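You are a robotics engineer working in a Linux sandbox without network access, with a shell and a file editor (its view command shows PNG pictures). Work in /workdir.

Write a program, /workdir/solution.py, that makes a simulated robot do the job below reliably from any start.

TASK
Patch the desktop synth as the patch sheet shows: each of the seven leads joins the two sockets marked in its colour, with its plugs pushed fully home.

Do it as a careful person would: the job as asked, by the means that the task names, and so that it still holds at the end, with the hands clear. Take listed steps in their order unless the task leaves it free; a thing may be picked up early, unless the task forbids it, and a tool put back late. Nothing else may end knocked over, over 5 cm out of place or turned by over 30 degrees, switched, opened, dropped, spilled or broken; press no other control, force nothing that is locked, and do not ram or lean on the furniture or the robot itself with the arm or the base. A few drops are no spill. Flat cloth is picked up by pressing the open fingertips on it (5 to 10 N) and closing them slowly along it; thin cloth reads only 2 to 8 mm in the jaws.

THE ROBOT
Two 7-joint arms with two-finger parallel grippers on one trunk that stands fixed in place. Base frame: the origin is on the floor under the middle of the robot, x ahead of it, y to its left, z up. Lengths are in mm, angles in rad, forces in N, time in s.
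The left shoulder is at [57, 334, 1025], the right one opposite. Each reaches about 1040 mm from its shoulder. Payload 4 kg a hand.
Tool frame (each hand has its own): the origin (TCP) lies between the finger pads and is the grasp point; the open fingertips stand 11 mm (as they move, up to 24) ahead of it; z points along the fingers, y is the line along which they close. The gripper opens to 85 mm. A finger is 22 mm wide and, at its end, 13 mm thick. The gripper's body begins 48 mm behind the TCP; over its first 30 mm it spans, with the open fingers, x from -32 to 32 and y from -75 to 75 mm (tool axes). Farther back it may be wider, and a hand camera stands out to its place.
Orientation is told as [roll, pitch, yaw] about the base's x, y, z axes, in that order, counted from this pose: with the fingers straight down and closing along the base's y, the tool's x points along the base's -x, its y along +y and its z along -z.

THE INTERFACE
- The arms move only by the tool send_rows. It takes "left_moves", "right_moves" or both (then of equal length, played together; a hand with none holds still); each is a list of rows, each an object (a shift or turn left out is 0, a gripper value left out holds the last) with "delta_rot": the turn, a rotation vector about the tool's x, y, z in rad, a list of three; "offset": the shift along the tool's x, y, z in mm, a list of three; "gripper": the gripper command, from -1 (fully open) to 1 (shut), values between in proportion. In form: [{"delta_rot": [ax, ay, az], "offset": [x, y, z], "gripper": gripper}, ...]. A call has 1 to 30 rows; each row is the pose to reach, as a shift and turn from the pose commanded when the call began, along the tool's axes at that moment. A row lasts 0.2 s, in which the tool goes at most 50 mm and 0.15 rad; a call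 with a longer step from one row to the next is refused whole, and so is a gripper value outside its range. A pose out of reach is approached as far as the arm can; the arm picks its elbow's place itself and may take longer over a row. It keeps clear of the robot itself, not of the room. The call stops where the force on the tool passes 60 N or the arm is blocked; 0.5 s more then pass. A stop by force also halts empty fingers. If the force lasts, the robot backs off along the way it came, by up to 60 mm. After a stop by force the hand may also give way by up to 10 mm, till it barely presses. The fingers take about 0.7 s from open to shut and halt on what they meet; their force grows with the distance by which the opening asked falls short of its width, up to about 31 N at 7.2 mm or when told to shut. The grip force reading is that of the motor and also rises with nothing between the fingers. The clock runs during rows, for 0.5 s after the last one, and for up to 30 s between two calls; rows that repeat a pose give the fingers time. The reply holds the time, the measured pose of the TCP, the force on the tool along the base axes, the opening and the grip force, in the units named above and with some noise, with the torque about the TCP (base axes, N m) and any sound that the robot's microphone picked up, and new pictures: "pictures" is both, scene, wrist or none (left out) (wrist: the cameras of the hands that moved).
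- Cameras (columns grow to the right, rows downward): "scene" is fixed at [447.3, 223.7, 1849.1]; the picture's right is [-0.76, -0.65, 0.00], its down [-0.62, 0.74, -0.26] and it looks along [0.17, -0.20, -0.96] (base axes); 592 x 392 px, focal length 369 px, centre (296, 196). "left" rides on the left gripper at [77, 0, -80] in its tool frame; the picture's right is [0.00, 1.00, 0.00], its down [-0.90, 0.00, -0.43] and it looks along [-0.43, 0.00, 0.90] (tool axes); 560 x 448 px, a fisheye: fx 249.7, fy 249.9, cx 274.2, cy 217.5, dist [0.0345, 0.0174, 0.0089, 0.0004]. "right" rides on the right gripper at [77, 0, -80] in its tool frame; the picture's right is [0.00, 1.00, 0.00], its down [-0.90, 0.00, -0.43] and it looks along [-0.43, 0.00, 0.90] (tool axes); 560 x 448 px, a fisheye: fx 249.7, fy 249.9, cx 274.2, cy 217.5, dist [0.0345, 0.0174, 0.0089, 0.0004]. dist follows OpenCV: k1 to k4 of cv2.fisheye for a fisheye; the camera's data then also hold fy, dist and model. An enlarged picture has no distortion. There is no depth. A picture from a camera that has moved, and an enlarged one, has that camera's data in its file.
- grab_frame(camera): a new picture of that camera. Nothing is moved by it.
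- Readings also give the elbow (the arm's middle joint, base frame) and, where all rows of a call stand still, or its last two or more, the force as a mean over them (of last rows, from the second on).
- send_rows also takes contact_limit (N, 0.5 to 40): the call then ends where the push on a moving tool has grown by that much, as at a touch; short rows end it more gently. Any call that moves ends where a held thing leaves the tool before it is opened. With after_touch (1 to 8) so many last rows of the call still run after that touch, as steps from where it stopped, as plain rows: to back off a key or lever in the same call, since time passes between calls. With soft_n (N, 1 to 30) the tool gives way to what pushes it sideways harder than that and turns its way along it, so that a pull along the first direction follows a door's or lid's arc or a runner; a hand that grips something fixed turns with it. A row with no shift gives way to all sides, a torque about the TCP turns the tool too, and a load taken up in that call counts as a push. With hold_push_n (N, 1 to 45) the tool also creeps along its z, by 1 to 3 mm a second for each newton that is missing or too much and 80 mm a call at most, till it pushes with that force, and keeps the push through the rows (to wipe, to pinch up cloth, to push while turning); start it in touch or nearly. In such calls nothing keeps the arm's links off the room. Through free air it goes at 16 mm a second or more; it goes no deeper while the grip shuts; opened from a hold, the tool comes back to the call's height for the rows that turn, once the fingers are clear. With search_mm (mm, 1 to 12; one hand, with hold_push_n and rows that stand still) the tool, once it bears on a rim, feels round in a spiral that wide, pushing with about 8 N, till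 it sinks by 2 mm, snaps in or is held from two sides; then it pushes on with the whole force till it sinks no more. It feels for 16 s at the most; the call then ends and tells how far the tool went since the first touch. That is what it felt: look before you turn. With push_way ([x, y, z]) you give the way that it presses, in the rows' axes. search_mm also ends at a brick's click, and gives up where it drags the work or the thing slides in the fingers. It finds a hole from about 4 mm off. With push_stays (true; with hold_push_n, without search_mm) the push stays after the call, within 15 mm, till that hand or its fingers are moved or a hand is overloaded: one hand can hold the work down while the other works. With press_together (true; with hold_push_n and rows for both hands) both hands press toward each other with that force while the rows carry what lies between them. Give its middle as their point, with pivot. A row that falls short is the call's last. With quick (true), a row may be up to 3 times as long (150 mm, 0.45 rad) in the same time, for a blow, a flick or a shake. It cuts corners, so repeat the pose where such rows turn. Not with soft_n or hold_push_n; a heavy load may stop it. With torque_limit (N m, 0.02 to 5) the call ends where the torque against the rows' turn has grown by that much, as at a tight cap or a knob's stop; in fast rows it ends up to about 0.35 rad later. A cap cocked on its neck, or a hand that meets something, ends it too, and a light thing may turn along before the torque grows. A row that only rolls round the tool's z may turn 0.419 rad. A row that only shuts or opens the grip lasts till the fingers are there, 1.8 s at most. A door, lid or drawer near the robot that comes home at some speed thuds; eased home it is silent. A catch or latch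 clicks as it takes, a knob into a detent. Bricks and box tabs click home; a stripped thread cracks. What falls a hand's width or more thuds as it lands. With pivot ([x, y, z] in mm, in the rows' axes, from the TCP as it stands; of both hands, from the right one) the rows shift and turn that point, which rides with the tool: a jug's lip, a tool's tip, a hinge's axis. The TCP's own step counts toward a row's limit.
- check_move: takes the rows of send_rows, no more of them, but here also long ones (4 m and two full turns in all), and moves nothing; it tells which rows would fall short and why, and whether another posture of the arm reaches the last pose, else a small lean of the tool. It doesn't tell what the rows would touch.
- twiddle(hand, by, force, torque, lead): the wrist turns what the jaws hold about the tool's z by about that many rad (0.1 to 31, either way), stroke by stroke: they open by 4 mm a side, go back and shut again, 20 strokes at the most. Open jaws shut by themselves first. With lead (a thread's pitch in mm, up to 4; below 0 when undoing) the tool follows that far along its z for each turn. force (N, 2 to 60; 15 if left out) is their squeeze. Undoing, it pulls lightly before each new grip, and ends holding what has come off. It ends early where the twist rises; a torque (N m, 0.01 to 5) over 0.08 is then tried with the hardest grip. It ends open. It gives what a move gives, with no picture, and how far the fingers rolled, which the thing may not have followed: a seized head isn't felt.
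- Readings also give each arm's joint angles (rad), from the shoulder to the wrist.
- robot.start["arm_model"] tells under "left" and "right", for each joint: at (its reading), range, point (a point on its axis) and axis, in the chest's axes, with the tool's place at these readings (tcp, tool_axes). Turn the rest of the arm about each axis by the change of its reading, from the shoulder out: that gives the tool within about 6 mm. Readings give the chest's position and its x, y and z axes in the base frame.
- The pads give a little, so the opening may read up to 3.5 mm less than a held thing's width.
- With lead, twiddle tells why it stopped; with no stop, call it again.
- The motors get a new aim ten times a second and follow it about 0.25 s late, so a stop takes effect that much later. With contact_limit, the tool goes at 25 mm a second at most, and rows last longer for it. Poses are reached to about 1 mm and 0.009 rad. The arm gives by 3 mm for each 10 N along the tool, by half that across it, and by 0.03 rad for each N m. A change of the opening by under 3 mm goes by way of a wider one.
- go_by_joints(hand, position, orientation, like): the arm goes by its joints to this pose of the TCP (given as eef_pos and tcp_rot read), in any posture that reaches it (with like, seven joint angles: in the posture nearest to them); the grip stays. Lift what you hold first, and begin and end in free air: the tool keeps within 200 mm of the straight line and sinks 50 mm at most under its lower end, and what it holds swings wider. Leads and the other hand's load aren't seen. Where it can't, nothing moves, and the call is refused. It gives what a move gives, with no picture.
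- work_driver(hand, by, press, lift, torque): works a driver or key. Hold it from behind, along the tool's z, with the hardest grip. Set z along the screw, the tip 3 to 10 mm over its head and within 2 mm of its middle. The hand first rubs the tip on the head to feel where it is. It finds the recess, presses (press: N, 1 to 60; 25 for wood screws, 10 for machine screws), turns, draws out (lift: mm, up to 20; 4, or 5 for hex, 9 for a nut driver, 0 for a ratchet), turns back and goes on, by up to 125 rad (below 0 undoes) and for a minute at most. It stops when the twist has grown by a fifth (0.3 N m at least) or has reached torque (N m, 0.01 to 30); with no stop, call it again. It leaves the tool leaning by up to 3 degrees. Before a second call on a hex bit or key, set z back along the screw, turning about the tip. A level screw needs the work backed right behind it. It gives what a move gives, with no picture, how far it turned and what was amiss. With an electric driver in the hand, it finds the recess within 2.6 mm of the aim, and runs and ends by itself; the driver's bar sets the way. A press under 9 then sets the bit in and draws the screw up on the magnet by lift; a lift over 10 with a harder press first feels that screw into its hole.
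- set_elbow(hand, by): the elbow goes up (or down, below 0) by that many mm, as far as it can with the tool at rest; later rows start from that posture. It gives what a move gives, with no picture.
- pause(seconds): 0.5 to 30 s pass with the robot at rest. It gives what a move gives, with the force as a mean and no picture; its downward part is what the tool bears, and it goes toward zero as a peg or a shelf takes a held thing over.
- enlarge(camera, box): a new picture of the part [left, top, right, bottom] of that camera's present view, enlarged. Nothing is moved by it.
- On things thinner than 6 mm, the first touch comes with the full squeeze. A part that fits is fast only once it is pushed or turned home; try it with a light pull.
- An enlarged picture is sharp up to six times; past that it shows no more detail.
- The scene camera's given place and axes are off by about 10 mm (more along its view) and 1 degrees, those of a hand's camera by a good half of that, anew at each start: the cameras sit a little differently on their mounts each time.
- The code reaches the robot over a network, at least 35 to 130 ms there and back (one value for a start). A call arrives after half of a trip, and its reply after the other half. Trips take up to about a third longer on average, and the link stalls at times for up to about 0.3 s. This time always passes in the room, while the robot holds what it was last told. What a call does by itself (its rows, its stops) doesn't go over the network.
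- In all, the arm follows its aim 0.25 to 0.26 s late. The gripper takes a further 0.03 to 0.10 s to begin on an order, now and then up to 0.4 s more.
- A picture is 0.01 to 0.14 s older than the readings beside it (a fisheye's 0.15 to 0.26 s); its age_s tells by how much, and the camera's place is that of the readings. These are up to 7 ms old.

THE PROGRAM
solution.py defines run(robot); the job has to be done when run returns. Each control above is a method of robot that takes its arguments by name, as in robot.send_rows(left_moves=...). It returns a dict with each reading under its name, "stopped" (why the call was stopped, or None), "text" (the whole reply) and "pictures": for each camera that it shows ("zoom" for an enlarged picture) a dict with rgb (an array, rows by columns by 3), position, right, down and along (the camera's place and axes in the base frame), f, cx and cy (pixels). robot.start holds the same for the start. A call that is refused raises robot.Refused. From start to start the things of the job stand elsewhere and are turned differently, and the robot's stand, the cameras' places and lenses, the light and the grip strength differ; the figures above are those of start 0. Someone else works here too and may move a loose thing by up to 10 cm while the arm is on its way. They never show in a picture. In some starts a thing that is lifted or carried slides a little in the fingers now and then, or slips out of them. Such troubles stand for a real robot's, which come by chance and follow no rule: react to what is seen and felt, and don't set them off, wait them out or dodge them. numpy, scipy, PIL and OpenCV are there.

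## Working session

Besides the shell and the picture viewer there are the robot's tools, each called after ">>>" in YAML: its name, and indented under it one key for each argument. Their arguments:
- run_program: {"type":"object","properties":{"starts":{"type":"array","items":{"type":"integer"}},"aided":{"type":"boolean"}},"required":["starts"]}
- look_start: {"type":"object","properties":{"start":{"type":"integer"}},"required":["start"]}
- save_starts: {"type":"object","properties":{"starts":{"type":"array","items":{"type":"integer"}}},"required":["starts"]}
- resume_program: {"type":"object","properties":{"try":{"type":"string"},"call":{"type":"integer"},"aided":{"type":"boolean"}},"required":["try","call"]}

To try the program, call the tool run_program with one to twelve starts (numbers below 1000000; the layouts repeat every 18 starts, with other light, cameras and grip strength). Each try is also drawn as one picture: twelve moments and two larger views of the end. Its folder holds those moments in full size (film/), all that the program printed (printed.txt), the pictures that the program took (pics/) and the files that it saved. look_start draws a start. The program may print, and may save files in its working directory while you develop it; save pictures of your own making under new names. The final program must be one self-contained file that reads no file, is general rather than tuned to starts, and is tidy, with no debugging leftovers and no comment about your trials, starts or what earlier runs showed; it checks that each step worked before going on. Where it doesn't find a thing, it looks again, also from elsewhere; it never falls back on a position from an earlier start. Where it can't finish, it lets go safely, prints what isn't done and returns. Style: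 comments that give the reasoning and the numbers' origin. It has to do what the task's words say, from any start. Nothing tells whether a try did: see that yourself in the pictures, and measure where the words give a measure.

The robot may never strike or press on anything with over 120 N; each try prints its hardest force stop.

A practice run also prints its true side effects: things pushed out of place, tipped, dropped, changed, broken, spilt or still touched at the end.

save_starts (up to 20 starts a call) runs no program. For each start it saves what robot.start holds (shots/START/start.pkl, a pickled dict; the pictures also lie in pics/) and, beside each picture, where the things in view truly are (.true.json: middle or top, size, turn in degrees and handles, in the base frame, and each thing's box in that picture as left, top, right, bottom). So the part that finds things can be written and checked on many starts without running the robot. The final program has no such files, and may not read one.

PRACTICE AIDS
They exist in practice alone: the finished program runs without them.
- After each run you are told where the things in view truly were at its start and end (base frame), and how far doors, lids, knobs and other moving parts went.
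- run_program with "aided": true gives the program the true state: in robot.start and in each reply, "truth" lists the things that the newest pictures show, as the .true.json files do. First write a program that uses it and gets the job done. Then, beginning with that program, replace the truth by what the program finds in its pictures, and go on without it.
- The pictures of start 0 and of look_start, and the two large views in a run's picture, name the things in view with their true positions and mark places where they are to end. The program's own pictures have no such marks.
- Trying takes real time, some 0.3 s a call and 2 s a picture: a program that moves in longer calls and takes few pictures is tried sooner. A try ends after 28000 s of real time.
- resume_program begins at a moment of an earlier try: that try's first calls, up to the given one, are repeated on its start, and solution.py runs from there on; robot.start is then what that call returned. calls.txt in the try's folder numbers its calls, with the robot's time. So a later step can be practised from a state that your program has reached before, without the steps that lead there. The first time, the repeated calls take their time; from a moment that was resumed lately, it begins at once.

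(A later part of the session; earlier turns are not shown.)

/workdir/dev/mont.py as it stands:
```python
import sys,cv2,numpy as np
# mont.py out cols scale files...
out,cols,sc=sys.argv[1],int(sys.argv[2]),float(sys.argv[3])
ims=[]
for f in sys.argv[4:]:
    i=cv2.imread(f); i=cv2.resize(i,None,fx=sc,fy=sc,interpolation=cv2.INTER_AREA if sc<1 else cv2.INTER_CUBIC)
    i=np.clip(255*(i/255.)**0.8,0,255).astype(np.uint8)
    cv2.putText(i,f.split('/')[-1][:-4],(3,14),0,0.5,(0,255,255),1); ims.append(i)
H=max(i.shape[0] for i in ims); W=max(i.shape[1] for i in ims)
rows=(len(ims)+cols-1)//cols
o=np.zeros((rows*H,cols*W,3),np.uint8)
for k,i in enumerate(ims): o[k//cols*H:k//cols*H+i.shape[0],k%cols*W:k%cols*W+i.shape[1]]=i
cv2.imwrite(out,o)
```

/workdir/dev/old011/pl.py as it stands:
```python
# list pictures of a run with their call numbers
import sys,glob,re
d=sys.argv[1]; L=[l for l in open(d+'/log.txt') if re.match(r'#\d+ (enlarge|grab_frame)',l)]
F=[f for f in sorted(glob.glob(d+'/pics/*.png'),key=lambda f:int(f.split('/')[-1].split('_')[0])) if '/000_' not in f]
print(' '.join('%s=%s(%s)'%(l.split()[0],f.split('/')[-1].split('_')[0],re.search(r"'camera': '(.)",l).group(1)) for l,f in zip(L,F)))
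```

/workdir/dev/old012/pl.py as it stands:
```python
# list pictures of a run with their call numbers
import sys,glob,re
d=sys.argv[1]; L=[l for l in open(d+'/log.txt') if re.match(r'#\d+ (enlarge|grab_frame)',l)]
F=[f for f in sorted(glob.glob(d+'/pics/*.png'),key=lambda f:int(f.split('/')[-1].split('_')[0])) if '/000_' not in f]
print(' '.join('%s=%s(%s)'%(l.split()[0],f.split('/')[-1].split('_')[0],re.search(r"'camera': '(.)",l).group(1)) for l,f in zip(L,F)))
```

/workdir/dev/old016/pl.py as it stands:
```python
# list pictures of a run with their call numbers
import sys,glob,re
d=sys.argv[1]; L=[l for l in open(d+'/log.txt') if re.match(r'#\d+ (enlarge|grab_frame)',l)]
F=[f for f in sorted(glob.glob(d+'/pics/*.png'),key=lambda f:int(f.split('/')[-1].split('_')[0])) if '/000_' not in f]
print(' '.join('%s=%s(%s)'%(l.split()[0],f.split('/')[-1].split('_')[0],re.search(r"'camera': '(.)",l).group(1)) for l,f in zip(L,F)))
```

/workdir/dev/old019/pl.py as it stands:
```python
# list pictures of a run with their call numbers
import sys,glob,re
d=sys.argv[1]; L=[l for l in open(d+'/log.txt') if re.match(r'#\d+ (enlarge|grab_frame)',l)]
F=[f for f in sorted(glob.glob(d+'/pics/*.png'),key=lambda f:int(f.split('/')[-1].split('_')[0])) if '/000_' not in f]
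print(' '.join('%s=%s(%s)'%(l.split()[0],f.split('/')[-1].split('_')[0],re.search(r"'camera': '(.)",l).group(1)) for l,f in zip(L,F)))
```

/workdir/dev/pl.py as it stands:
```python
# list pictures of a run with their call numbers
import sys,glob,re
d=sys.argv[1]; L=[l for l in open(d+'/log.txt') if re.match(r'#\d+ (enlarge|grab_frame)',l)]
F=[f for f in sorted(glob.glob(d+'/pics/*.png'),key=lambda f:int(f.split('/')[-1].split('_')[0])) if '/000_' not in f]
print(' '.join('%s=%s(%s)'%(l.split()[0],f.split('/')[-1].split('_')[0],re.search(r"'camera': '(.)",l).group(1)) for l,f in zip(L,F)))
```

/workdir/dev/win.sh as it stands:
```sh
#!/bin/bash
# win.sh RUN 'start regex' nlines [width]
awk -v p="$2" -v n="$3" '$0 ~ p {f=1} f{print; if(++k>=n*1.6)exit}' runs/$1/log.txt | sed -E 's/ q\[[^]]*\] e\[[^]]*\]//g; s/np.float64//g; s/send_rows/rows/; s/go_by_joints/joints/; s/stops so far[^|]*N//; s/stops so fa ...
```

```bash
cd /workdir; dev/win.sh 022_start283 'INJECT lane left' 130 175 | grep -v -E "cand|heading|scan|swivel"; python dev/pl.py runs/022_start283 | tr ' ' '\n' | awk -F'[#=]' '$2>385 && $2<495' | tr '\n' ' '
```

```text
INJECT lane left
#365 rows  | l [583, 85, 1159] F[0.2, 0.1, 0.8] w0.0 heard: thud, thud
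#366 joints  | r [674, -118, 1112] F[-0.1, -0.1, -0.2] w85
#369 joints  | r [675, -118, 1202] F[0.1, -0.2, 0.0] w85
#372 joints  | r [649, -137, 1127] F[0.2, -0.3, 0.2] w85
#375 joints  | r [674, -137, 1226] F[0.6, -0.4, 0.1] w85
#378 joints  | r [650, -118, 1057] F[-0.3, -0.4, -0.4] w85
  hanging right [598, -16, 775] [-0.583, 0.51, -0.633] 0.72 1.02 
  hanging right [602, -12, 767] [-0.682, 0.474, -0.556] 0.82 1.15 
#383 joints  | r [650, -117, 1057] F[-0.1, 0.4, 0.1] w85
#384 rows  | r [549, -82, 860] F[-0.8, 0.3, 0.6] w55
  hanging right [604, -4.6, 757] [-0.884, 0.352, -0.306] 0.95 1.16 
  hanging right [604, -5.0, 757] [-0.884, 0.353, -0.306] 0.89 1.19 
  stereo -1.2 0.38
#388 rows  | r [533, -64, 853] F[-0.4, 0.6, -1.1] w55
#389 rows  | r [607, -24, 775] F[-2.5, -5.4, 13] w59
  hanging right [603, -5.2, 758] [-0.888, 0.344, -0.304] 0.82 1.07 
  moved [-0.743, 1.075, -0.593] bow -0.46
#391 rows  | r [604, -20, 768] F[1.1, -0.3, 0.7] w0.1 stopped in row 1 (right hand): the held thing left the tool; the commanded pose is now the measured one
#392 rows  | r [602, -13, 775] F[-3.5, 5.4, 11] w55
#393 rows  | r [609, -75, 811] F[0.4, -0.6, -0.1] w56
TROUBLE purple the right jaws closed to 0.1 mm, not on a barrel t 788
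LOST left
#395 rows L7 | r [612, -103, 840] F[0.4, 0.1, 0.8] w56
#396 rows L5 | r [620, -181, 912] F[0.2, 0.7, -0.1] w56
#397 joints  | l [532, 140, 1109] F[0.2, 0.0, -0.1] w0.0
#398 joints  | l [480, 195, 1059] F[-0.9, 0.2, 0.5] w0.0
#399 rows L7 | r [624, -210, 942] F[-0.3, -0.1, 0.0] w56
#400 rows L5 | r [628, -287, 1013] F[0.0, 0.0, 0.1] w56
#401 rows  | r [628, -287, 1013] F[1.0, 0.7, -0.1] w85
#402 joints  | r [645, -233, 1006] F[-0.8, 0.9, 0.3] w85
#403 joints  | r [660, -179, 1000] F[-1.1, -0.2, 0.4] w85
  synth check right 0.54 10 [-0.1, 2.5, 0.0, 0.0] 2.6
#405 joints  | r [479, -344, 1060] F[0.3, 0.2, -1.4] w85
#406 rows  | l [480, 195, 1059] F[-0.4, 0.0, -0.6] w84
#407 joints  | l [583, 86, 924] F[0.2, -0.3, 0.1] w84
#409 rows  | l [583, 86, 924] F[-0.7, -0.5, 0.4] w39
#410 joints  | l [585, 44, 884] F[-0.6, 1.0, -0.4] w39
  landing 29 [-3.7, 9.9, 18] [-3.7, 9.9, 18] 1.71
#412 rows  | l [585, 44, 883] F[-0.4, 0.6, -0.7] w29
#413 rows  | l [585, 43, 786] F[0.3, 0.4, 0.4] w29
#414 rows L8 | l [586, 43, 777] F[0.3, -0.4, 1.5] w29 STOP1l
#415 rows  | l [585, 43, 777] F[-0.1, -0.2, -0.3] w47
#416 rows L5 | l [584, 44, 897] F[-0.1, 0.3, -0.9] w47
TROUBLE purple the left fingers met something beside the purple plug t 843
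#418 joints  | l [479, 195, 1060] F[-0.2, 0.8, -0.7] w47
#419 joints  | r [659, -179, 1000] F[0.6, 0.4, 0.8] w85
  synth check right 0.54 10 [0.5, 1.8, 0.0, 0.0] 2.0
#421 joints  | r [479, -344, 1060] F[0.3, 0.7, -0.5] w85
#422 rows  | l [480, 195, 1060] F[0.4, -0.4, -0.6] w85
#423 joints  | l [595, 27, 960] F[-0.5, 0.3, -0.7] w85
#425 rows  | l [595, 27, 961] F[0.2, -0.3, 0.1] w39
#426 joints  | l [586, 44, 883] F[1.1, -0.6, -0.3] w39
  landing 29 [-2.8, 10, 18] [-2.8, 10, 18] 2.28
#428 rows  | l [585, 44, 883] F[-0.4, 0.2, 0.0] w29
#429 rows  | l [585, 45, 786] F[-0.1, -0.4, 1.1] w29
#430 rows L8 | l [586, 45, 776] F[0.1, 0.3, 0.5] w29 STOP1l
#431 rows  | l [585, 45, 775] F[-0.1, -0.4, 0.2] w47
#432 rows L5 | l [586, 44, 895] F[-0.5, -0.8, -0.4] w47
TROUBLE purple the left fingers met something beside the purple plug t 874
#434 joints  | l [480, 194, 1059] F[-0.2, 0.3, 0.6] w47
#435 joints  | r [660, -179, 1000] F[0.5, -0.4, -0.5] w85
  synth check right 0.52 10 [0.606, 1.424, 0.0, 0.0] 1.6
#437 joints  | r [480, -344, 1060] F[-0.2, -0.4, 0.5] w85
#438 rows  | l [480, 194, 1059] F[0.8, 0.5, 0.1] w85
#439 joints  | l [595, 16, 961] F[1.0, 0.8, -0.2] w85
#441 rows  | l [595, 16, 961] F[-0.3, -0.1, 1.2] w40
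#442 joints  | l [568, 14, 884] F[-0.6, 0.6, 0.1] w40
  landing 29 [36, -26, 18] [-10, 2.2, 18] 3.64
#444 rows  | l [568, 13, 884] F[-0.7, 0.5, -0.9] w29
#445 rows  | l [614, -13, 786] F[0.0, -0.3, 0.4] w29
#446 rows  | l [614, -14, 786] F[0.7, -0.3, 0.4] w29
#447 rows L8 | l [614, -15, 764] F[-0.2, 0.4, 0.9] w29
#448 rows L6 | l [567, 15, 764] F[0.7, -1.0, 0.1] w29
#449 rows  | l [567, 15, 764] F[0.7, 0.6, -0.1] w3.7
#450 rows  | l [567, 15, 764] F[-0.2, 0.0, 0.4] w48
#387=435(r) #390=438(r) #404=453(r) #408=457(l) #411=460(l) #420=470(r) #424=474(l) #427=477(l) #436=486(r) #440=490(l) #443=494(l) #455=506(r) #459=510(l) #462=513(l) #471=523(r) #475=527(l) #478=530(l) #489=542(r) #493=546(l) 
```

```bash
cd /workdir; python dev/mont.py v/a.png 3 0.62 $(for n in 435 457 460 490 494 510 513 527 530; do echo runs/022_start283/pics/${n}_zoom.png; done); dev/win.sh 022_start283 '^#449 ' 60 175 | grep -v -E "cand|heading|scan|swivel|joints|synth check"
```

```text
#449 rows  | l [567, 15, 764] F[0.7, 0.6, -0.1] w3.7
#450 rows  | l [567, 15, 764] F[-0.2, 0.0, 0.4] w48
#451 rows L5 | l [568, 14, 884] F[0.2, -0.1, -0.3] w48
TROUBLE purple the left jaws closed to 3.7 mm, not on a barrel t 912
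#457 rows  | l [479, 195, 1059] F[-0.1, -0.4, 0.3] w85
#460 rows  | l [589, 17, 961] F[0.0, 0.2, 0.5] w40
  landing 29 [-3.5, 10, 18] [-3.5, 10, 18] 1.81
#463 rows  | l [531, 60, 883] F[-0.3, -0.1, -0.2] w28
#464 rows  | l [534, 63, 785] F[0.8, 0.4, 0.4] w28
#465 rows L8 | l [534, 63, 775] F[0.0, 0.4, -0.6] w28 STOP1l
#466 rows  | l [533, 63, 775] F[-0.2, 0.3, 0.8] w48
#467 rows L5 | l [534, 61, 895] F[-0.1, -0.2, -0.4] w48
TROUBLE purple the left fingers met something beside the purple plug t 943
#473 rows  | l [479, 194, 1060] F[0.4, 0.0, 1.0] w85
#476 rows  | l [540, 34, 961] F[-1.5, 0.2, -0.7] w40
  landing 29 [42, -14, 18] [-5.7, -2.2, 18] 4.44
#479 rows  | l [520, 29, 884] F[0.3, 0.0, -0.4] w28
#480 rows  | l [571, 10, 785] F[0.3, -0.1, 0.5] w28
#481 rows L8 | l [571, 12, 764] F[-0.5, 0.0, 0.0] w28
#482 rows L6 | l [524, 23, 764] F[0.5, 0.5, -1.0] w28
#483 rows  | l [523, 23, 765] F[-0.8, 0.0, 0.6] w3.9
#484 rows  | l [523, 23, 764] F[-0.1, 0.3, -0.1] w47 heard: thud
#485 rows L5 | l [524, 24, 883] F[0.7, 0.2, -0.4] w48
TROUBLE purple the left jaws closed to 3.9 mm, not on a barrel t 984
#491 rows  | l [479, 194, 1059] F[0.3, 0.5, 0.8] w85
#500 grab_frame t= {'camera': 'right'}
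  wall -669969022986604
#507 grab_frame t= {'camera': 'right'}
  wall -673969022986604
TROUBLE purple the purple lead was not found t 1029
#513 grab_frame t= {'camera': 'right'}
  wall -669969022986604
```

View /workdir/v/a.png

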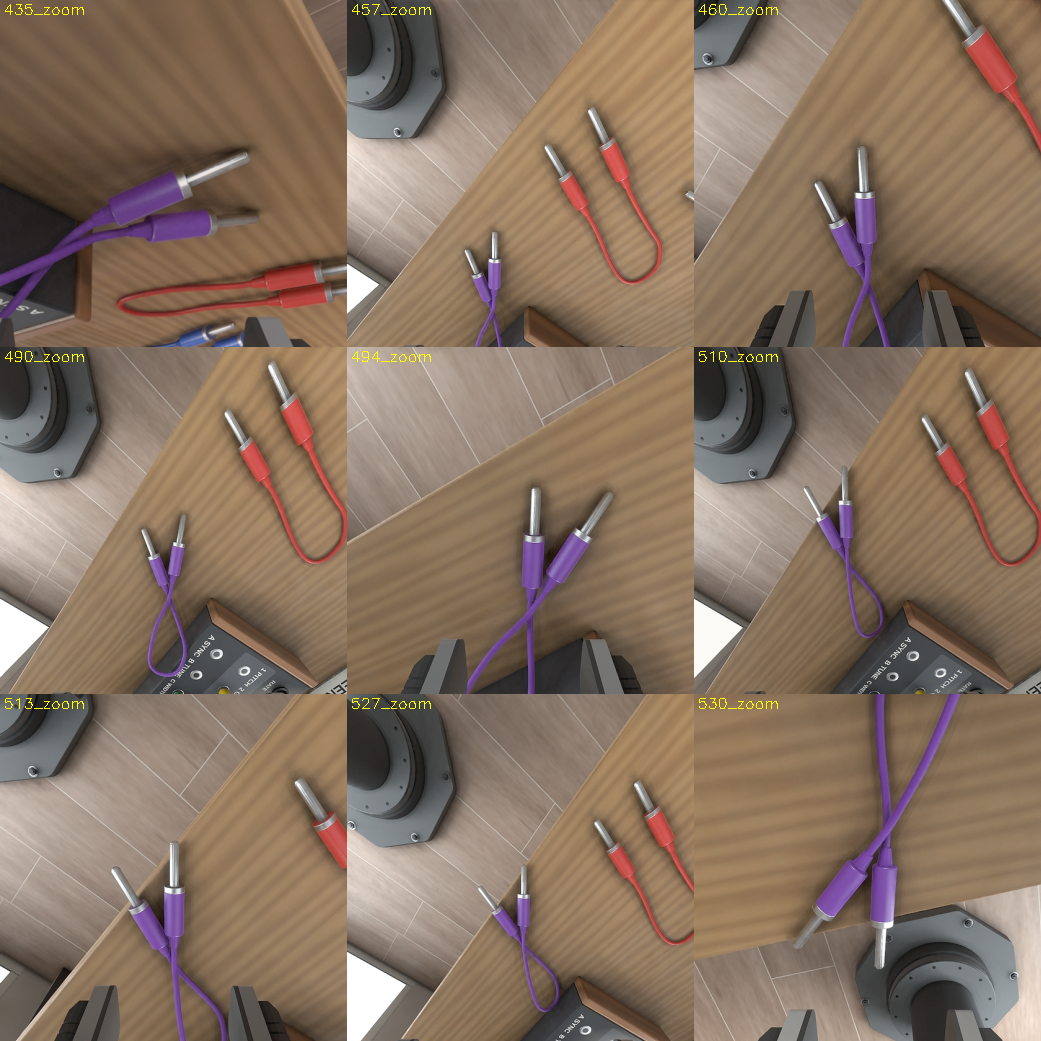

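```bash
cd /workdir; ls; ls dev; wc -l dev/p*.py; cat dev/b.sh
```

```text
__pycache__
dev
log.txt
pics
runs
shots
solution.py
start0
v
b.sh
cam0.py
dbg.py
ds.py
e1.py
e10.py
e11.py
e12.py
e2.py
e3.py
e4.py
e5.py
e6.py
e7.py
e8.py
e9.py
ed.py
k1.py
k2.py
kin0.py
lib0.py
mont.py
old011
old012
old014
old016
old019
old020
p1_base.py
p2_arm.py
p3_view.py
p4_plug.py
p4b_sheet.py
p5_move.py
p6_survey.py
p7_hand.py
p7_job.py
p7_old.py
p8_job.py
p9_run.py
pl.py
seg.sh
sol012.py
t1.py
t10.py
t11.py
t12.py
t13.py
t14.py
t15.py
t2.py
t20.py
t21.py
t22.py
t23.py
t24.py
t25.py
t26.py
t27.py
t28.py
t29.py
t3.py
t30.py
t31.py
t32.py
t33.py
t34.py
t35.py
t4.py
t5.py
t6.py
t7.py
t8.py
t9.py
tl.py
vis0.py
win.sh
    68 dev/p1_base.py
   140 dev/p2_arm.py
   160 dev/p3_view.py
   233 dev/p4_plug.py
    61 dev/p4b_sheet.py
   261 dev/p5_move.py
   203 dev/p6_survey.py
   465 dev/p7_hand.py
   325 dev/p7_job.py
   325 dev/p7_old.py
   437 dev/p8_job.py
    17 dev/p9_run.py
     5 dev/pl.py
  2700 total
#!/bin/bash
cd /workdir/dev; cat p1_base.py p2_arm.py p3_view.py p4_plug.py p4b_sheet.py p5_move.py p6_survey.py "$@" > ../solution.py; python -m py_compile ../solution.py
```

```bash
cd /workdir; cat dev/p7_hand.py
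```

```text
# --------------------------------------------------------------------------- taking leads

# The closed pads reach from 14 mm behind the TCP to 23.5 mm ahead of it and are 22 mm wide.
PAD_CORNER = np.array([11.0, 0.0, 23.5])
PAD_AT = np.array([0.0, 0.0, 15.0])        # where an upright plug's axis crosses the pads
PAD_ON = -28.0                             # that place on the plug: the fingertips end 15 mm above the socket
PICK_HEIGHT = 25.0                         # TCP over the desk: the fingertips stay 1.5 mm clear of it
BARREL_WIDTHS = (12.0, 15.3)               # readings with nothing but a barrel in the jaws
SHUT_TIME = 0.8                            # s that jaws take to shut once their plug has slipped out
HANG_HEIGHT = 170.0                        # shoulder of a dangling plug over the desk: the fingers that
#                                            take it stay above the loops of the leads that are plugged in
HANG_HEADING = {"left": -75.0, "right": 75.0}     # a hand that dangles a lead points its tail across the desk
CARRY_HEIGHT = 110.0                       # shoulder over the sockets: the pin passes over the other plugs
LANE = -103.0                              # the free strip in front of the synth, from the grid's middle
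# Looks for a dangling plug, as (mm above its usual place, the TCP's place from there: back, aside and up,
# mm searched around it). A cable that is twisted into a loop hangs shorter.
LOOKOUTS = ((0, 55, 125, 175, 55), (90, 55, 125, 175, 65), (0, 85, 115, 190, 75),
            (140, 70, 135, 150, 65), (0, 70, 105, 120, 90), (70, 85, 115, 190, 75))


class Handler(Survey):
    """Plugs lie with their pins toward the robot, and no grasp on the desk holds them so that they can
    be stood upright over the synth. So one hand lifts a lead, the other takes the plug that dangles,
    and the first lets go and takes its own plug anew as it dangles."""

    def __init__(self, robot):
        super().__init__(robot)
        self.held = {}                     # hand: its plug in the tool frame; score 0 marks a doubtful hold
        self.tried = []                    # places where a grasp on the desk has been tried

    # ---- what the hands hold

    def has_barrel(self, h):
        return BARREL_WIDTHS[0] < self.opening(h) < BARREL_WIDTHS[1]

    def close_on(self, h, plug):
        self.grip(h, 0)
        if not self.has_barrel(h):
            raise Trouble(f"the {h} jaws closed to {self.opening(h)} mm, not on a barrel")
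        p, R = self.poses[h]
        local = plug.moved(R.T, -R.T @ p)
        self.held[h] = Plug(local.at * [1, 0, 1], local.way * [1, 0, 1], 1.0)     # the pads centre it

    def let_go(self, h, opening):
        self.grip(h, opening)
        self.held.pop(h, None)

    def check_holds(self, colour):
        """The opening tells whether a plug has slid on to its thin end or out of the jaws."""
        for h in list(self.held):
            if not 1.0 < self.opening(h) < 25:
                log('LOST', h)
                self.lying[colour] = [Plug(np.r_[self.poses[h][0][:2], self.room.desk], UP)]
                del self.held[h]
            elif not self.has_barrel(h):
                self.held[h].score = 0.0

    def pitch(self, h):
        """Degrees between the fingers and the held plug; 90 or -90 as picked from the desk."""
        return np.degrees(np.arctan2(*self.held[h].way[[0, 2]]))

    def well_held(self, h):
        """At a usable angle, with 10 mm of barrel between the pads and the fingertips behind the collar."""
        if h not in self.held or not self.held[h].score:
            return False
        plug = self.held[h]
        gripped = np.all(abs(plug.point(np.arange(BARREL, COLLAR))) < PAD_CORNER + [0, 5, 0], 1).sum()
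        return 24 < self.pitch(h) < 54 and gripped >= 10 and (PAD_CORNER - plug.at) @ plug.way < COLLAR

    def plug_in_hand(self, h):
        p, R = self.poses[h]
        return self.held[h].moved(R, p)

    def holding(self, h, at, heading, tilt=0.0):
        """The pose that puts the held plug's shoulder at `at`, upright or with its tail tilted ahead."""
        R = tool_axes(self.pitch(h) - tilt, heading)
        return at - R @ self.held[h].at, R

    def in_lane(self, y, height):
        x0, y0, _, yaw = self.room.synth
        return np.array([x0 + LANE - np.clip(y - y0, -190, 190) * np.tan(yaw), y, self.room.desk + height])

    def back_off(self, h, distance):
        p, R = self.poses[h]
        self.shift(h, p - distance * R[:, 2], speed=70)

    # ---- picking a lead up

    def tries_near(self, plug, reach):
        return sum(np.linalg.norm((place - plug.point(MIDDLE))[:2]) < reach for place in self.tried)

    def landing(self, view, plug, tries):
        """(cost, opening, TCP on coming down, TCP of the grasp) that sets the fingers, 22 by 13 mm at their
        ends, beside a plug with the least of other things under or between them. If another plug lies against
        it, or after failed `tries`, they come down beyond its end and plough their way in."""
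        aside, taken = np.cross(UP, plug.way), sum(colour_map(view, colour) for colour in COLOURS)
        s, t = np.meshgrid(np.arange(-12, 12.5), np.arange(-32, 32.5))
        spots = {along: np.r_[plug.point(MIDDLE + along)[:2], self.room.desk + PICK_HEIGHT]
                 for along in (0, 5, -5, 10, 65, -45)}
        under = {along: view.sample(taken, plug.point(MIDDLE + along + s) + t[..., None] * aside - 2 * UP) / 40
                 for along in spots}       # a cable under a finger counts 2, a barrel 8
        ends = [along for along in (65, -45) if self.room.distance(spots[along] + 15 * UP) > 38]
        options = []
        for along, left, right in itertools.product((0, 5, -5, 10), (18, 14, 11), (18, 14, 11)):
            swept = (abs(t) > 9) & (t < left + 14.5) & (t > -right - 14.5)     # left, right: from the axis to each pad
            crowd, off = under[along][swept].sum(), (left - right) / 2 * aside
            for entry in [along] + ends:
                cost = crowd + tries if entry == along else 2.5 + 0.15 * crowd + under[entry][swept].sum()
                cost += abs(along) / 100 + ((18 - left) ** 2 + (18 - right) ** 2) / 400
                options.append((cost, left + right, spots[entry] + off, spots[along] + off))
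        return min(options, key=lambda option: option[0])

    def pick_axes(self, plug, roll):
        return tool_axes(0, np.degrees(np.arctan2(-plug.way[1], -plug.way[0])), roll)

    def best_grasp(self, view, plugs):
        options = []
        for plug, h, roll in itertools.product(plugs, HANDS, (0, 180)):
            (crowding, _, _, p), R = self.landing(view, plug, 0), self.pick_axes(plug, roll)
            cost, q = self.posture(h, p + 120 * UP, R, other=(), stay=0.01)
            if cost < UNFIT:
                low = self.arms[h].track(q[None], p, R)[-1]
                twist = 1 + plug.way @ level(np.radians(HANG_HEADING[h]))      # the turn that is still to come
                parts = (cost, self.burden(h, low, (), hand_gap=-12)[0], crowding,
                         3 * (1 - plug.score), roll / 400, 0.3 * twist ** 2,
                         max(0, -SIDE[h] * (p[1] - self.room.synth[1])) / 150,
                         3 * self.tries_near(plug, 10))
                log('   grasp', P3(p), h, roll, P3(parts, 2))
                options.append((sum(parts), len(options), h, plug, p, roll, q))
        if not options or min(options)[0] >= UNFIT:
            raise Trouble("no plug of the lead can be grasped where it lies")
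        return min(options)[2:]

    def see_lying(self, colour):
        """A fresh look at a lead on the desk; if it is not where it was last seen, the desk is searched."""
        y0 = self.room.synth[1]
        spots = [("right", 600, y0 - 100), ("left", 600, y0 + 130), ("left", 670, y0 + 380),
                 ("right", 670, max(y0 - 350, self.room.walls[0] + 190)), ("left", 700, y0 + 620)]
        last = self.lying[colour][0].at[1] if self.lying.get(colour) else y0
        spots.sort(key=lambda spot: abs(spot[2] - last))
        for spot in [None] + spots:
            if spot:
                self.lying[colour] = []
                self.scan(*spot, [colour])
            if self.lying.get(colour):
                middle = np.mean([plug.point(-30) for plug in self.lying[colour]], axis=0)
                h = "left" if middle[1] > y0 - 20 else "right"
                self.rest(OTHER[h])
                self.open_wide(h)
                aim = np.maximum(middle, [-np.inf, self.room.walls[0] + 130, -np.inf])     # room for the wrist
                if self.view_from(h, aim, 300, (5, 15), (20, 35, 50), above=0.25):
                    view = self.look(h, corners(middle, 115, 115, 0))
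                    self.lying[colour] = self.plugs_on_desk(view, colour)
                    if self.lying[colour]:
                        return view
        raise Trouble(f"the {colour} lead was not found")

    def see_again(self, view, colour, chosen):
        """The chosen plug in a close-up. Only its direction is searched, so it is found even across another."""
        middle, ways = chosen.point(MIDDLE), [way for way in LEVEL_WAYS if way @ chosen.way > 0.93]
        for plug in find_plugs(view, colour, middle, UP, ways, lambda places: np.linalg.norm(places - middle, axis=1) < 15):
            if plug.score > 0.5 and np.linalg.norm(plug.point(MIDDLE) - middle) < 13:
                return plug
        raise Trouble(f"the {colour} plug is no longer where it was")

    def pick(self, colour):
        """Take one plug from the desk, from straight above, and lift it."""
        view = self.see_lying(colour)
        h, chosen, p, roll, q = self.best_grasp(view, self.lying[colour])
        tries = self.tries_near(chosen, 40)
        self.tried.append(chosen.point(MIDDLE))
        self.rest(OTHER[h])
        self.grip(h, 40)
        self.jump(h, p + 120 * UP, self.pick_axes(chosen, roll), q)
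        view = self.look(h, corners(chosen.point(-15), 75, 75, 0))
        plug = self.see_again(view, colour, chosen)
        (_, opening, entry, p), R = self.landing(view, plug, tries), self.pick_axes(plug, roll)
        log('  landing', opening, P3(entry - plug.point(MIDDLE)), P3(p - plug.point(MIDDLE)), round(float(_), 2))
        self.grip(h, opening)
        self.place(h, entry + 22 * UP, R)
        try:
            self.shift(h, entry, R, contact_limit=8)
            if self.poses[h][0][2] > p[2] + 5:
                raise Trouble(f"the {h} fingers met something beside the {colour} plug")
            if np.linalg.norm(p - entry) > 0:
                self.shift(h, p, R, contact_limit=6)
            self.close_on(h, plug)
        except Trouble:
            self.grip(h, 48)
            self.thread({h: (self.poses[h][0] + 120 * UP, R)})
            raise
        self.thread({h: (p + 120 * UP, R)})

    # ---- from hand to hand

    def lean_pose(self, h, p, lean, heading):
        """A pose with the held plug's tail toward the heading, whichever way round it was picked."""
        return p, tool_axes(lean, heading, 180 * (self.pitch(h) < 0))

    # The cable leaves the held plug's tail and droops. How far out and how far down
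    # the free plug then hangs was measured in pictures.

    def lift_pose(self, h, y):
        """A pose, with the wrist clear of the wall, in which the lead hangs just free of the desk at y."""
        heading = HANG_HEADING[h]
        return self.lean_pose(h, self.in_lane(y, 350) - 78 * level(np.radians(heading)), 10, heading)

    def hang_pose(self, h):
        """The pose from which the free plug dangles over the lane, in front of the robot's middle."""
        heading = HANG_HEADING[h]
        spot = self.in_lane(0, HANG_HEIGHT) - 89 * level(np.radians(heading))
        if abs(self.pitch(h)) > 65:
            return self.lean_pose(h, spot + 250 * UP, 30, heading)
        return self.holding(h, spot + 195 * UP, heading, tilt=25)

    def over_synth(self, h):
        x, y, _ = self.room.to_synth(self.plug_in_hand(h).at)
        return x > SYNTH_BOX[0] - 10 and abs(y) < SYNTH_BOX[2] + 10

    def swing_to(self, h, p, R):
        """Straight, if the elbow allows it: that keeps a hanging lead the calmest."""
        if self.swivel_for(h, (p, R)) < 12:
            self.travel({h: (p, R)}, speed=100)
        else:
            self.jump(h, p, R)

    def bring_to_lane(self, h):
        """Raise the lead till it hangs free before it is carried along the desk."""
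        here, R = self.poses[h]
        stop = np.clip(here[1] - SIDE[h] * 40, self.room.walls[0] + 240, 520)
        if self.over_synth(h):
            self.thread({h: (np.r_[here[:2] - 70 * R[:2, 2], self.room.desk + 340], R)})
            self.thread({h: self.hang_pose(h)})
            return
        if SIDE[h] * stop > 40 and here[2] < self.room.desk + 180:
            self.swing_to(h, *self.lift_pose(h, stop))
        self.swing_to(h, *self.hang_pose(h))

    def fit_hanging(self, view, plug, plane):
        """One picture hardly tells the lean toward the camera, so the `plane` in which a picture
        from the side showed the plug is used too."""
        fit = fit_plug(view, plug, lambda at, way: (way - plug.way)[:2] / 0.2)
        if plane is None:
            return fit
        start = unit(np.cross(plane, across(view.at, fit.at, fit.way)[0]))
        start *= -np.sign(start[2])
        return fit_plug(view, fit.pointed(start), lambda at, way: np.r_[(way - start)[:2] / 0.1, way @ plane / 0.008])

    def see_hanging(self, h, colour, guess, margin, plane=None):
        """The dangling plug and the line of sight to it. A kink in its cable may tilt it by 45 degrees."""
        view = self.look(h, guess.box(margin))
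        origin, held = guess.point(MIDDLE), self.plug_in_hand(OTHER[h]).point(MIDDLE)
        normal = unit((origin - view.at) * [1, 1, 0])

        def allowed(places, reach=2.2 * margin + 20):
            return ((np.linalg.norm(places - origin, axis=-1) < reach)
                    & (np.linalg.norm(np.cross(unit(places - view.at), held - view.at), axis=-1) > 25))

        fits, ranks = [], []
        for tilt in (0, 30, -30):
            down = turn(np.radians(tilt) * np.cross(normal, UP)) @ -UP
            ways = [turn(angle * normal) @ down for angle in np.radians(np.arange(-36, 37, 12))]
            found = find_plugs(view, colour, origin, normal, ways, allowed, np.linspace(-1, 1, 7) * 1.3 * margin)[:3]
            if guess.score and not tilt:   # where the colour is drowned by the background, the edges still show
                found.append(Plug(guess.at, guess.way, 0.55))
            for plug in found:
                fit = self.fit_hanging(view, plug, plane)
                log('   cand', tilt, P3(fit.point(PAD_ON)), P3(fit.way), round(float(plug.score), 2), round(float(fit.score), 2))
                if plug.score + fit.score > 1.15 and allowed(fit.point(MIDDLE), 1.5 * margin + 25):
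                    match = pattern_scores(view, colour, fit.point([MIDDLE]), fit.way[None])[0]
                    fits.append(fit)
                    ranks.append(fit.score + 0.5 * match - abs(tilt) / 400)
            if max(ranks, default=0) > 1.1:
                break
        if max(ranks, default=0) < 0.9:
            return None, None
        fit = fits[np.argmax(ranks)]
        log('  hanging', h, P3(fit.point(PAD_ON)), P3(fit.way), round(float(fit.score), 2), round(float(max(ranks)), 2), truth(self, colour))
        return fit, unit(fit.point(PAD_ON) - view.at)

    def watch_hanging(self, h, colour, lean, attempt):
        """Watch from above and from the outer side, with the wood behind the plug, till it hangs still."""
        higher, back, aside, above, margin = LOOKOUTS[attempt % len(LOOKOUTS)]
        guess = Plug(self.in_lane(0, HANG_HEIGHT + higher), -UP)
        heading = self.heading(h, guess.at, 22)
        self.jump(h, guess.point(PAD_ON) + turn(np.radians(heading) * UP) @ [-back, SIDE[h] * aside, above],
                  tool_axes(lean, heading))
        last = None
        for pause in (1.0, 0.7, 1.2, 1.7, 2.2, 2.7, 3.2):
            self.wait(pause)
            plug, sight = self.see_hanging(h, colour, last or guess, 30 if last else margin)
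            if not plug and not last:
                return None, None
            if plug and last:
                plane = unit(np.cross(sight, plug.way))
                if abs((plug.point([TIP, RELIEF]) - last.point([TIP, RELIEF])) @ plane).max() < 1.5:
                    return plug, plane
            last = plug
        raise Trouble(f"the dangling {colour} plug does not keep still")

    def see_settled(self, h, colour, plug, plane, tolerance):
        """The dangling plug, once it is where it was expected or has come to rest elsewhere."""
        last = plug
        for pause in (0, 1.3, 1.7, 2.1, 2.5, 2.9):
            if pause:
                self.wait(pause)
            seen, sight = self.see_hanging(h, colour, last, 25, plane)
            if seen:                       # its distance is too rough a measure to tell whether it swings
                if (np.linalg.norm(seen.point(PAD_ON) - plug.point(PAD_ON)) < tolerance
                        or pause and np.linalg.norm(np.cross(seen.point(PAD_ON) - last.point(PAD_ON), sight)) < 1.7):
                    return seen, sight
                last = seen
            elif pause and last is plug:
                return None, None
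        raise Trouble(f"the dangling {colour} plug does not keep still")

    def grasp_axes(self, plug, lean, heading):
        """The cable keeps some of its bend. Where that bows toward the hand, the pin points ahead,
        and the hand has to lean farther or its body would push the cable away."""
        ahead = level(np.radians(heading))
        bow = np.degrees(np.arcsin(np.clip(plug.way @ ahead, -0.2, 0.2)))
        slant = np.arcsin(plug.way @ np.cross(UP, ahead))      # the pads set it straight from up to 0.15 rad
        roll = turn((slant - np.clip(slant, -0.15, 0.15)) * ahead)
        return roll @ tool_axes(min(lean + max(0.4 * bow, 0), 48) + bow, heading)

    def grasp_heading(self, h, plug, lean, preferred):
        """A plug that hangs far askew is taken from a side from which it is seen to lean sideways."""
        options = []
        for rank, inward in enumerate((preferred, 38, 8, 54, -8, 70)):
            heading = self.heading(h, self.in_lane(0, 0), inward)
            R = self.grasp_axes(plug, lean, heading)
            cost = self.posture(h, plug.point(PAD_ON) - R @ PAD_AT, R)[0]
            log('   heading', inward, round(float(plug.way @ level(np.radians(heading))), 2), round(cost, 1)) if abs(plug.way[2]) < 0.94 or not rank else 0
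            options.append((max(abs(plug.way @ level(np.radians(heading))), 0.35) + 0.02 * rank + 0.004 * cost, heading))
        return min(options)[1]

    def draw_near(self, h, plug, lean, heading):
        p = plug.point(PAD_ON) - 90 * level(np.radians(heading)) + 95 * UP
        if np.linalg.norm(p - self.poses[h][0]) > 15:
            self.travel({h: (p, tool_axes(lean, heading))}, opening=56)

    def take(self, h, colour, lean, inward, plug, plane):
        """Grasp the dangling plug with leaning fingers, the camera below them. They come in along
        their own line, so that they do not brush the cable."""
        self.draw_near(h, plug, lean, self.heading(h, self.in_lane(0, 0), min(inward, 22)))
        seen, sight = self.see_settled(h, colour, plug, plane, 7)
        # This picture and the one from the side give the distance five times better than the plug's
        # size in it does, unless the line of sight grazes the plane.
        miss = (plug.point(PAD_ON) - seen.point(PAD_ON)) @ plane if seen else np.inf
        if abs(miss) > 8:
            raise Trouble(f"two pictures of the dangling {colour} plug disagree")
        log('  stereo', round(miss, 1), round(sight @ plane, 2))
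        plug = seen.moved(np.eye(3), miss * (sight @ plane) / ((sight @ plane) ** 2 + 0.2 ** 2) * sight)
        heading = self.grasp_heading(h, plug, lean, inward)
        self.draw_near(h, plug, lean, heading)
        ahead = level(np.radians(heading))
        plane = unit(np.cross(plug.way, np.cross(UP, ahead)))
        for more in (0, 5, 10):
            R = self.grasp_axes(plug, lean + more, heading)
            self.travel({h: (plug.point(PAD_ON) - R @ PAD_AT, R)}, speed=70)
            # From between the fingers the plug looks about 2 mm farther off than it is.
            expected = plug.moved(np.eye(3), 2 * ahead)
            seen, _ = self.see_settled(h, colour, expected, plane, 3.5)
            moved = seen.point(PAD_ON) - expected.point(PAD_ON) if seen else np.zeros(3)
            log('  moved', P3(moved @ turn(np.radians(heading) * UP)), 'bow', round(float(plug.way @ ahead), 2))
            if abs(moved[2]) > max(4.5, abs(moved @ ahead)):   # it has slid in the other hand
                plug = plug.moved(np.eye(3), moved[2] * UP)
            elif abs(moved @ ahead) < 7:
                return self.close_on(h, plug.moved(np.eye(3), moved * (np.linalg.norm(moved) > 3.5)))
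            else:
                self.back_off(h, 30)
        raise Trouble(f"the dangling {colour} plug moves away from the {h} hand")

    def take_dangling(self, colour, leans, attempt):
        (holder,) = self.held
        h = OTHER[holder]
        if np.linalg.norm(self.poses[holder][0] - self.hang_pose(holder)[0]) > 30:
            self.rest(h)
            self.bring_to_lane(holder)
        self.open_wide(h)
        for k in range(len(LOOKOUTS)):
            plug, plane = self.watch_hanging(h, colour, leans[h], attempt + k)
            if plug:
                break
        else:
            self.check_holds(colour)
            self.put_down(colour)
            raise Trouble(f"no {colour} plug was seen dangling")
        try:
            self.take(h, colour, leans[h], (22, 38, 8)[attempt % 3], plug, plane)
            self.straighten(h)
        except Trouble:
            self.let_go(h, 56)
            self.back_off(h, 70)
            raise
        if not self.well_held(h):          # it is kept: each further hand-over turns the lead by a quarter
            raise Trouble(f"the {colour} plug hung too far askew to be held well")

    def straighten(self, h):
        """A plug that hung high is drawn down to its usual place: that undoes a loop in its cable."""
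        way = self.in_lane(0, HANG_HEIGHT + 10) - self.plug_in_hand(h).at
        goal = self.poses[h][0] + way
        for limit in (6, 10, 14):          # a weak grip slides from 20 N on
            if way[2] > -35 or not self.shift(h, goal, contact_limit=limit)["stopped"]:
                break
            log('STRETCH', limit, P3(self.poses[h][0] - goal))
            self.shift(h, self.poses[h][0] - 15 * unit(way))

    def carry(self, y, height=30):
        """Both hands, each with a plug, side by side over the lane."""
        goals = {h: self.holding(h, self.in_lane(y + SIDE[h] * 62, PANEL_HEIGHT + CARRY_HEIGHT + height),
                                 self.heading(h, self.in_lane(y, 0), 22)) for h in HANDS}
        (self.thread if any(map(self.over_synth, HANDS)) else self.travel)(goals)

    def release_to_dangle(self, hands):
        """Of these hands the one with the worst hold lets go. It first brings its plug to where that will hang
        from the other hand, so that it swings little; but jaws that hold only the cable leave no length for that."""
        h = max(hands, key=lambda h: (not self.has_barrel(h), abs(self.pitch(h))))
        keeper = OTHER[h]
        if any(map(self.over_synth, HANDS)):
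            self.carry(np.mean([self.poses[k][0][1] for k in HANDS]), 100)
        if all(map(self.has_barrel, HANDS)):
            heading = self.heading(h, self.in_lane(0, 0), 25)
            p, R = self.lean_pose(h, self.in_lane(0, HANG_HEIGHT + 45) - 15 * level(np.radians(heading)), 35, heading)
            goals = {h: (p - 18 * R[:, 2], R), keeper: self.hang_pose(keeper)}
        else:
            p, R = self.poses[keeper]
            goals = {keeper: (np.r_[p[:2], max(p[2], self.room.desk + 290)], R)}
        for k in goals:
            self.swivel_for(k, goals[k])
        if self.glide(goals, contact_limit=8)["stopped"]:
            self.wait(SHUT_TIME)
        if self.opening(keeper) < 1.0:
            raise Trouble(f"the lead has slipped out of the {keeper} hand")
        self.let_go(h, 85)
        self.back_off(h, 60)

    def bring_aside(self, h, colour):
        """Carry a lead to over the desk beside the synth, or in front of it if one plug is in."""
        self.rest(OTHER[h])
        if colour in self.seated.values():
            here, R = self.poses[h]
            self.thread({h: (self.in_lane(here[1], here[2] - self.room.desk), R)})
        else:
            self.bring_to_lane(h)
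            p, R = self.lift_pose(h, max(self.room.synth[1] + SIDE[h] * 290, self.room.walls[0] + 240))
            self.swing_to(h, p, R)
            self.travel({h: (np.array([p[0] + 140, p[1], self.room.desk + 100]), R)}, speed=80)

    def put_down(self, colour):
        """Lay down the lead that is in the hands; if they cannot carry it aside, where they are."""
        try:
            if len(self.held) == 2:
                self.release_to_dangle(HANDS)
            for h in self.held:
                self.bring_aside(h, colour)
        except Trouble as trouble:
            print(f"The {colour} lead is put down where it is: {trouble}")
        for h in list(self.held):
            low = np.r_[self.poses[h][0][:2], self.room.desk + PICK_HEIGHT + 3]
            self.shift(h, low, contact_limit=4)
            self.lying[colour] = [Plug(low, UP)]
            self.let_go(h, 40)
            self.shift(h, self.poses[h][0] - 120 * self.poses[h][1][:, 2], contact_limit=6)
```

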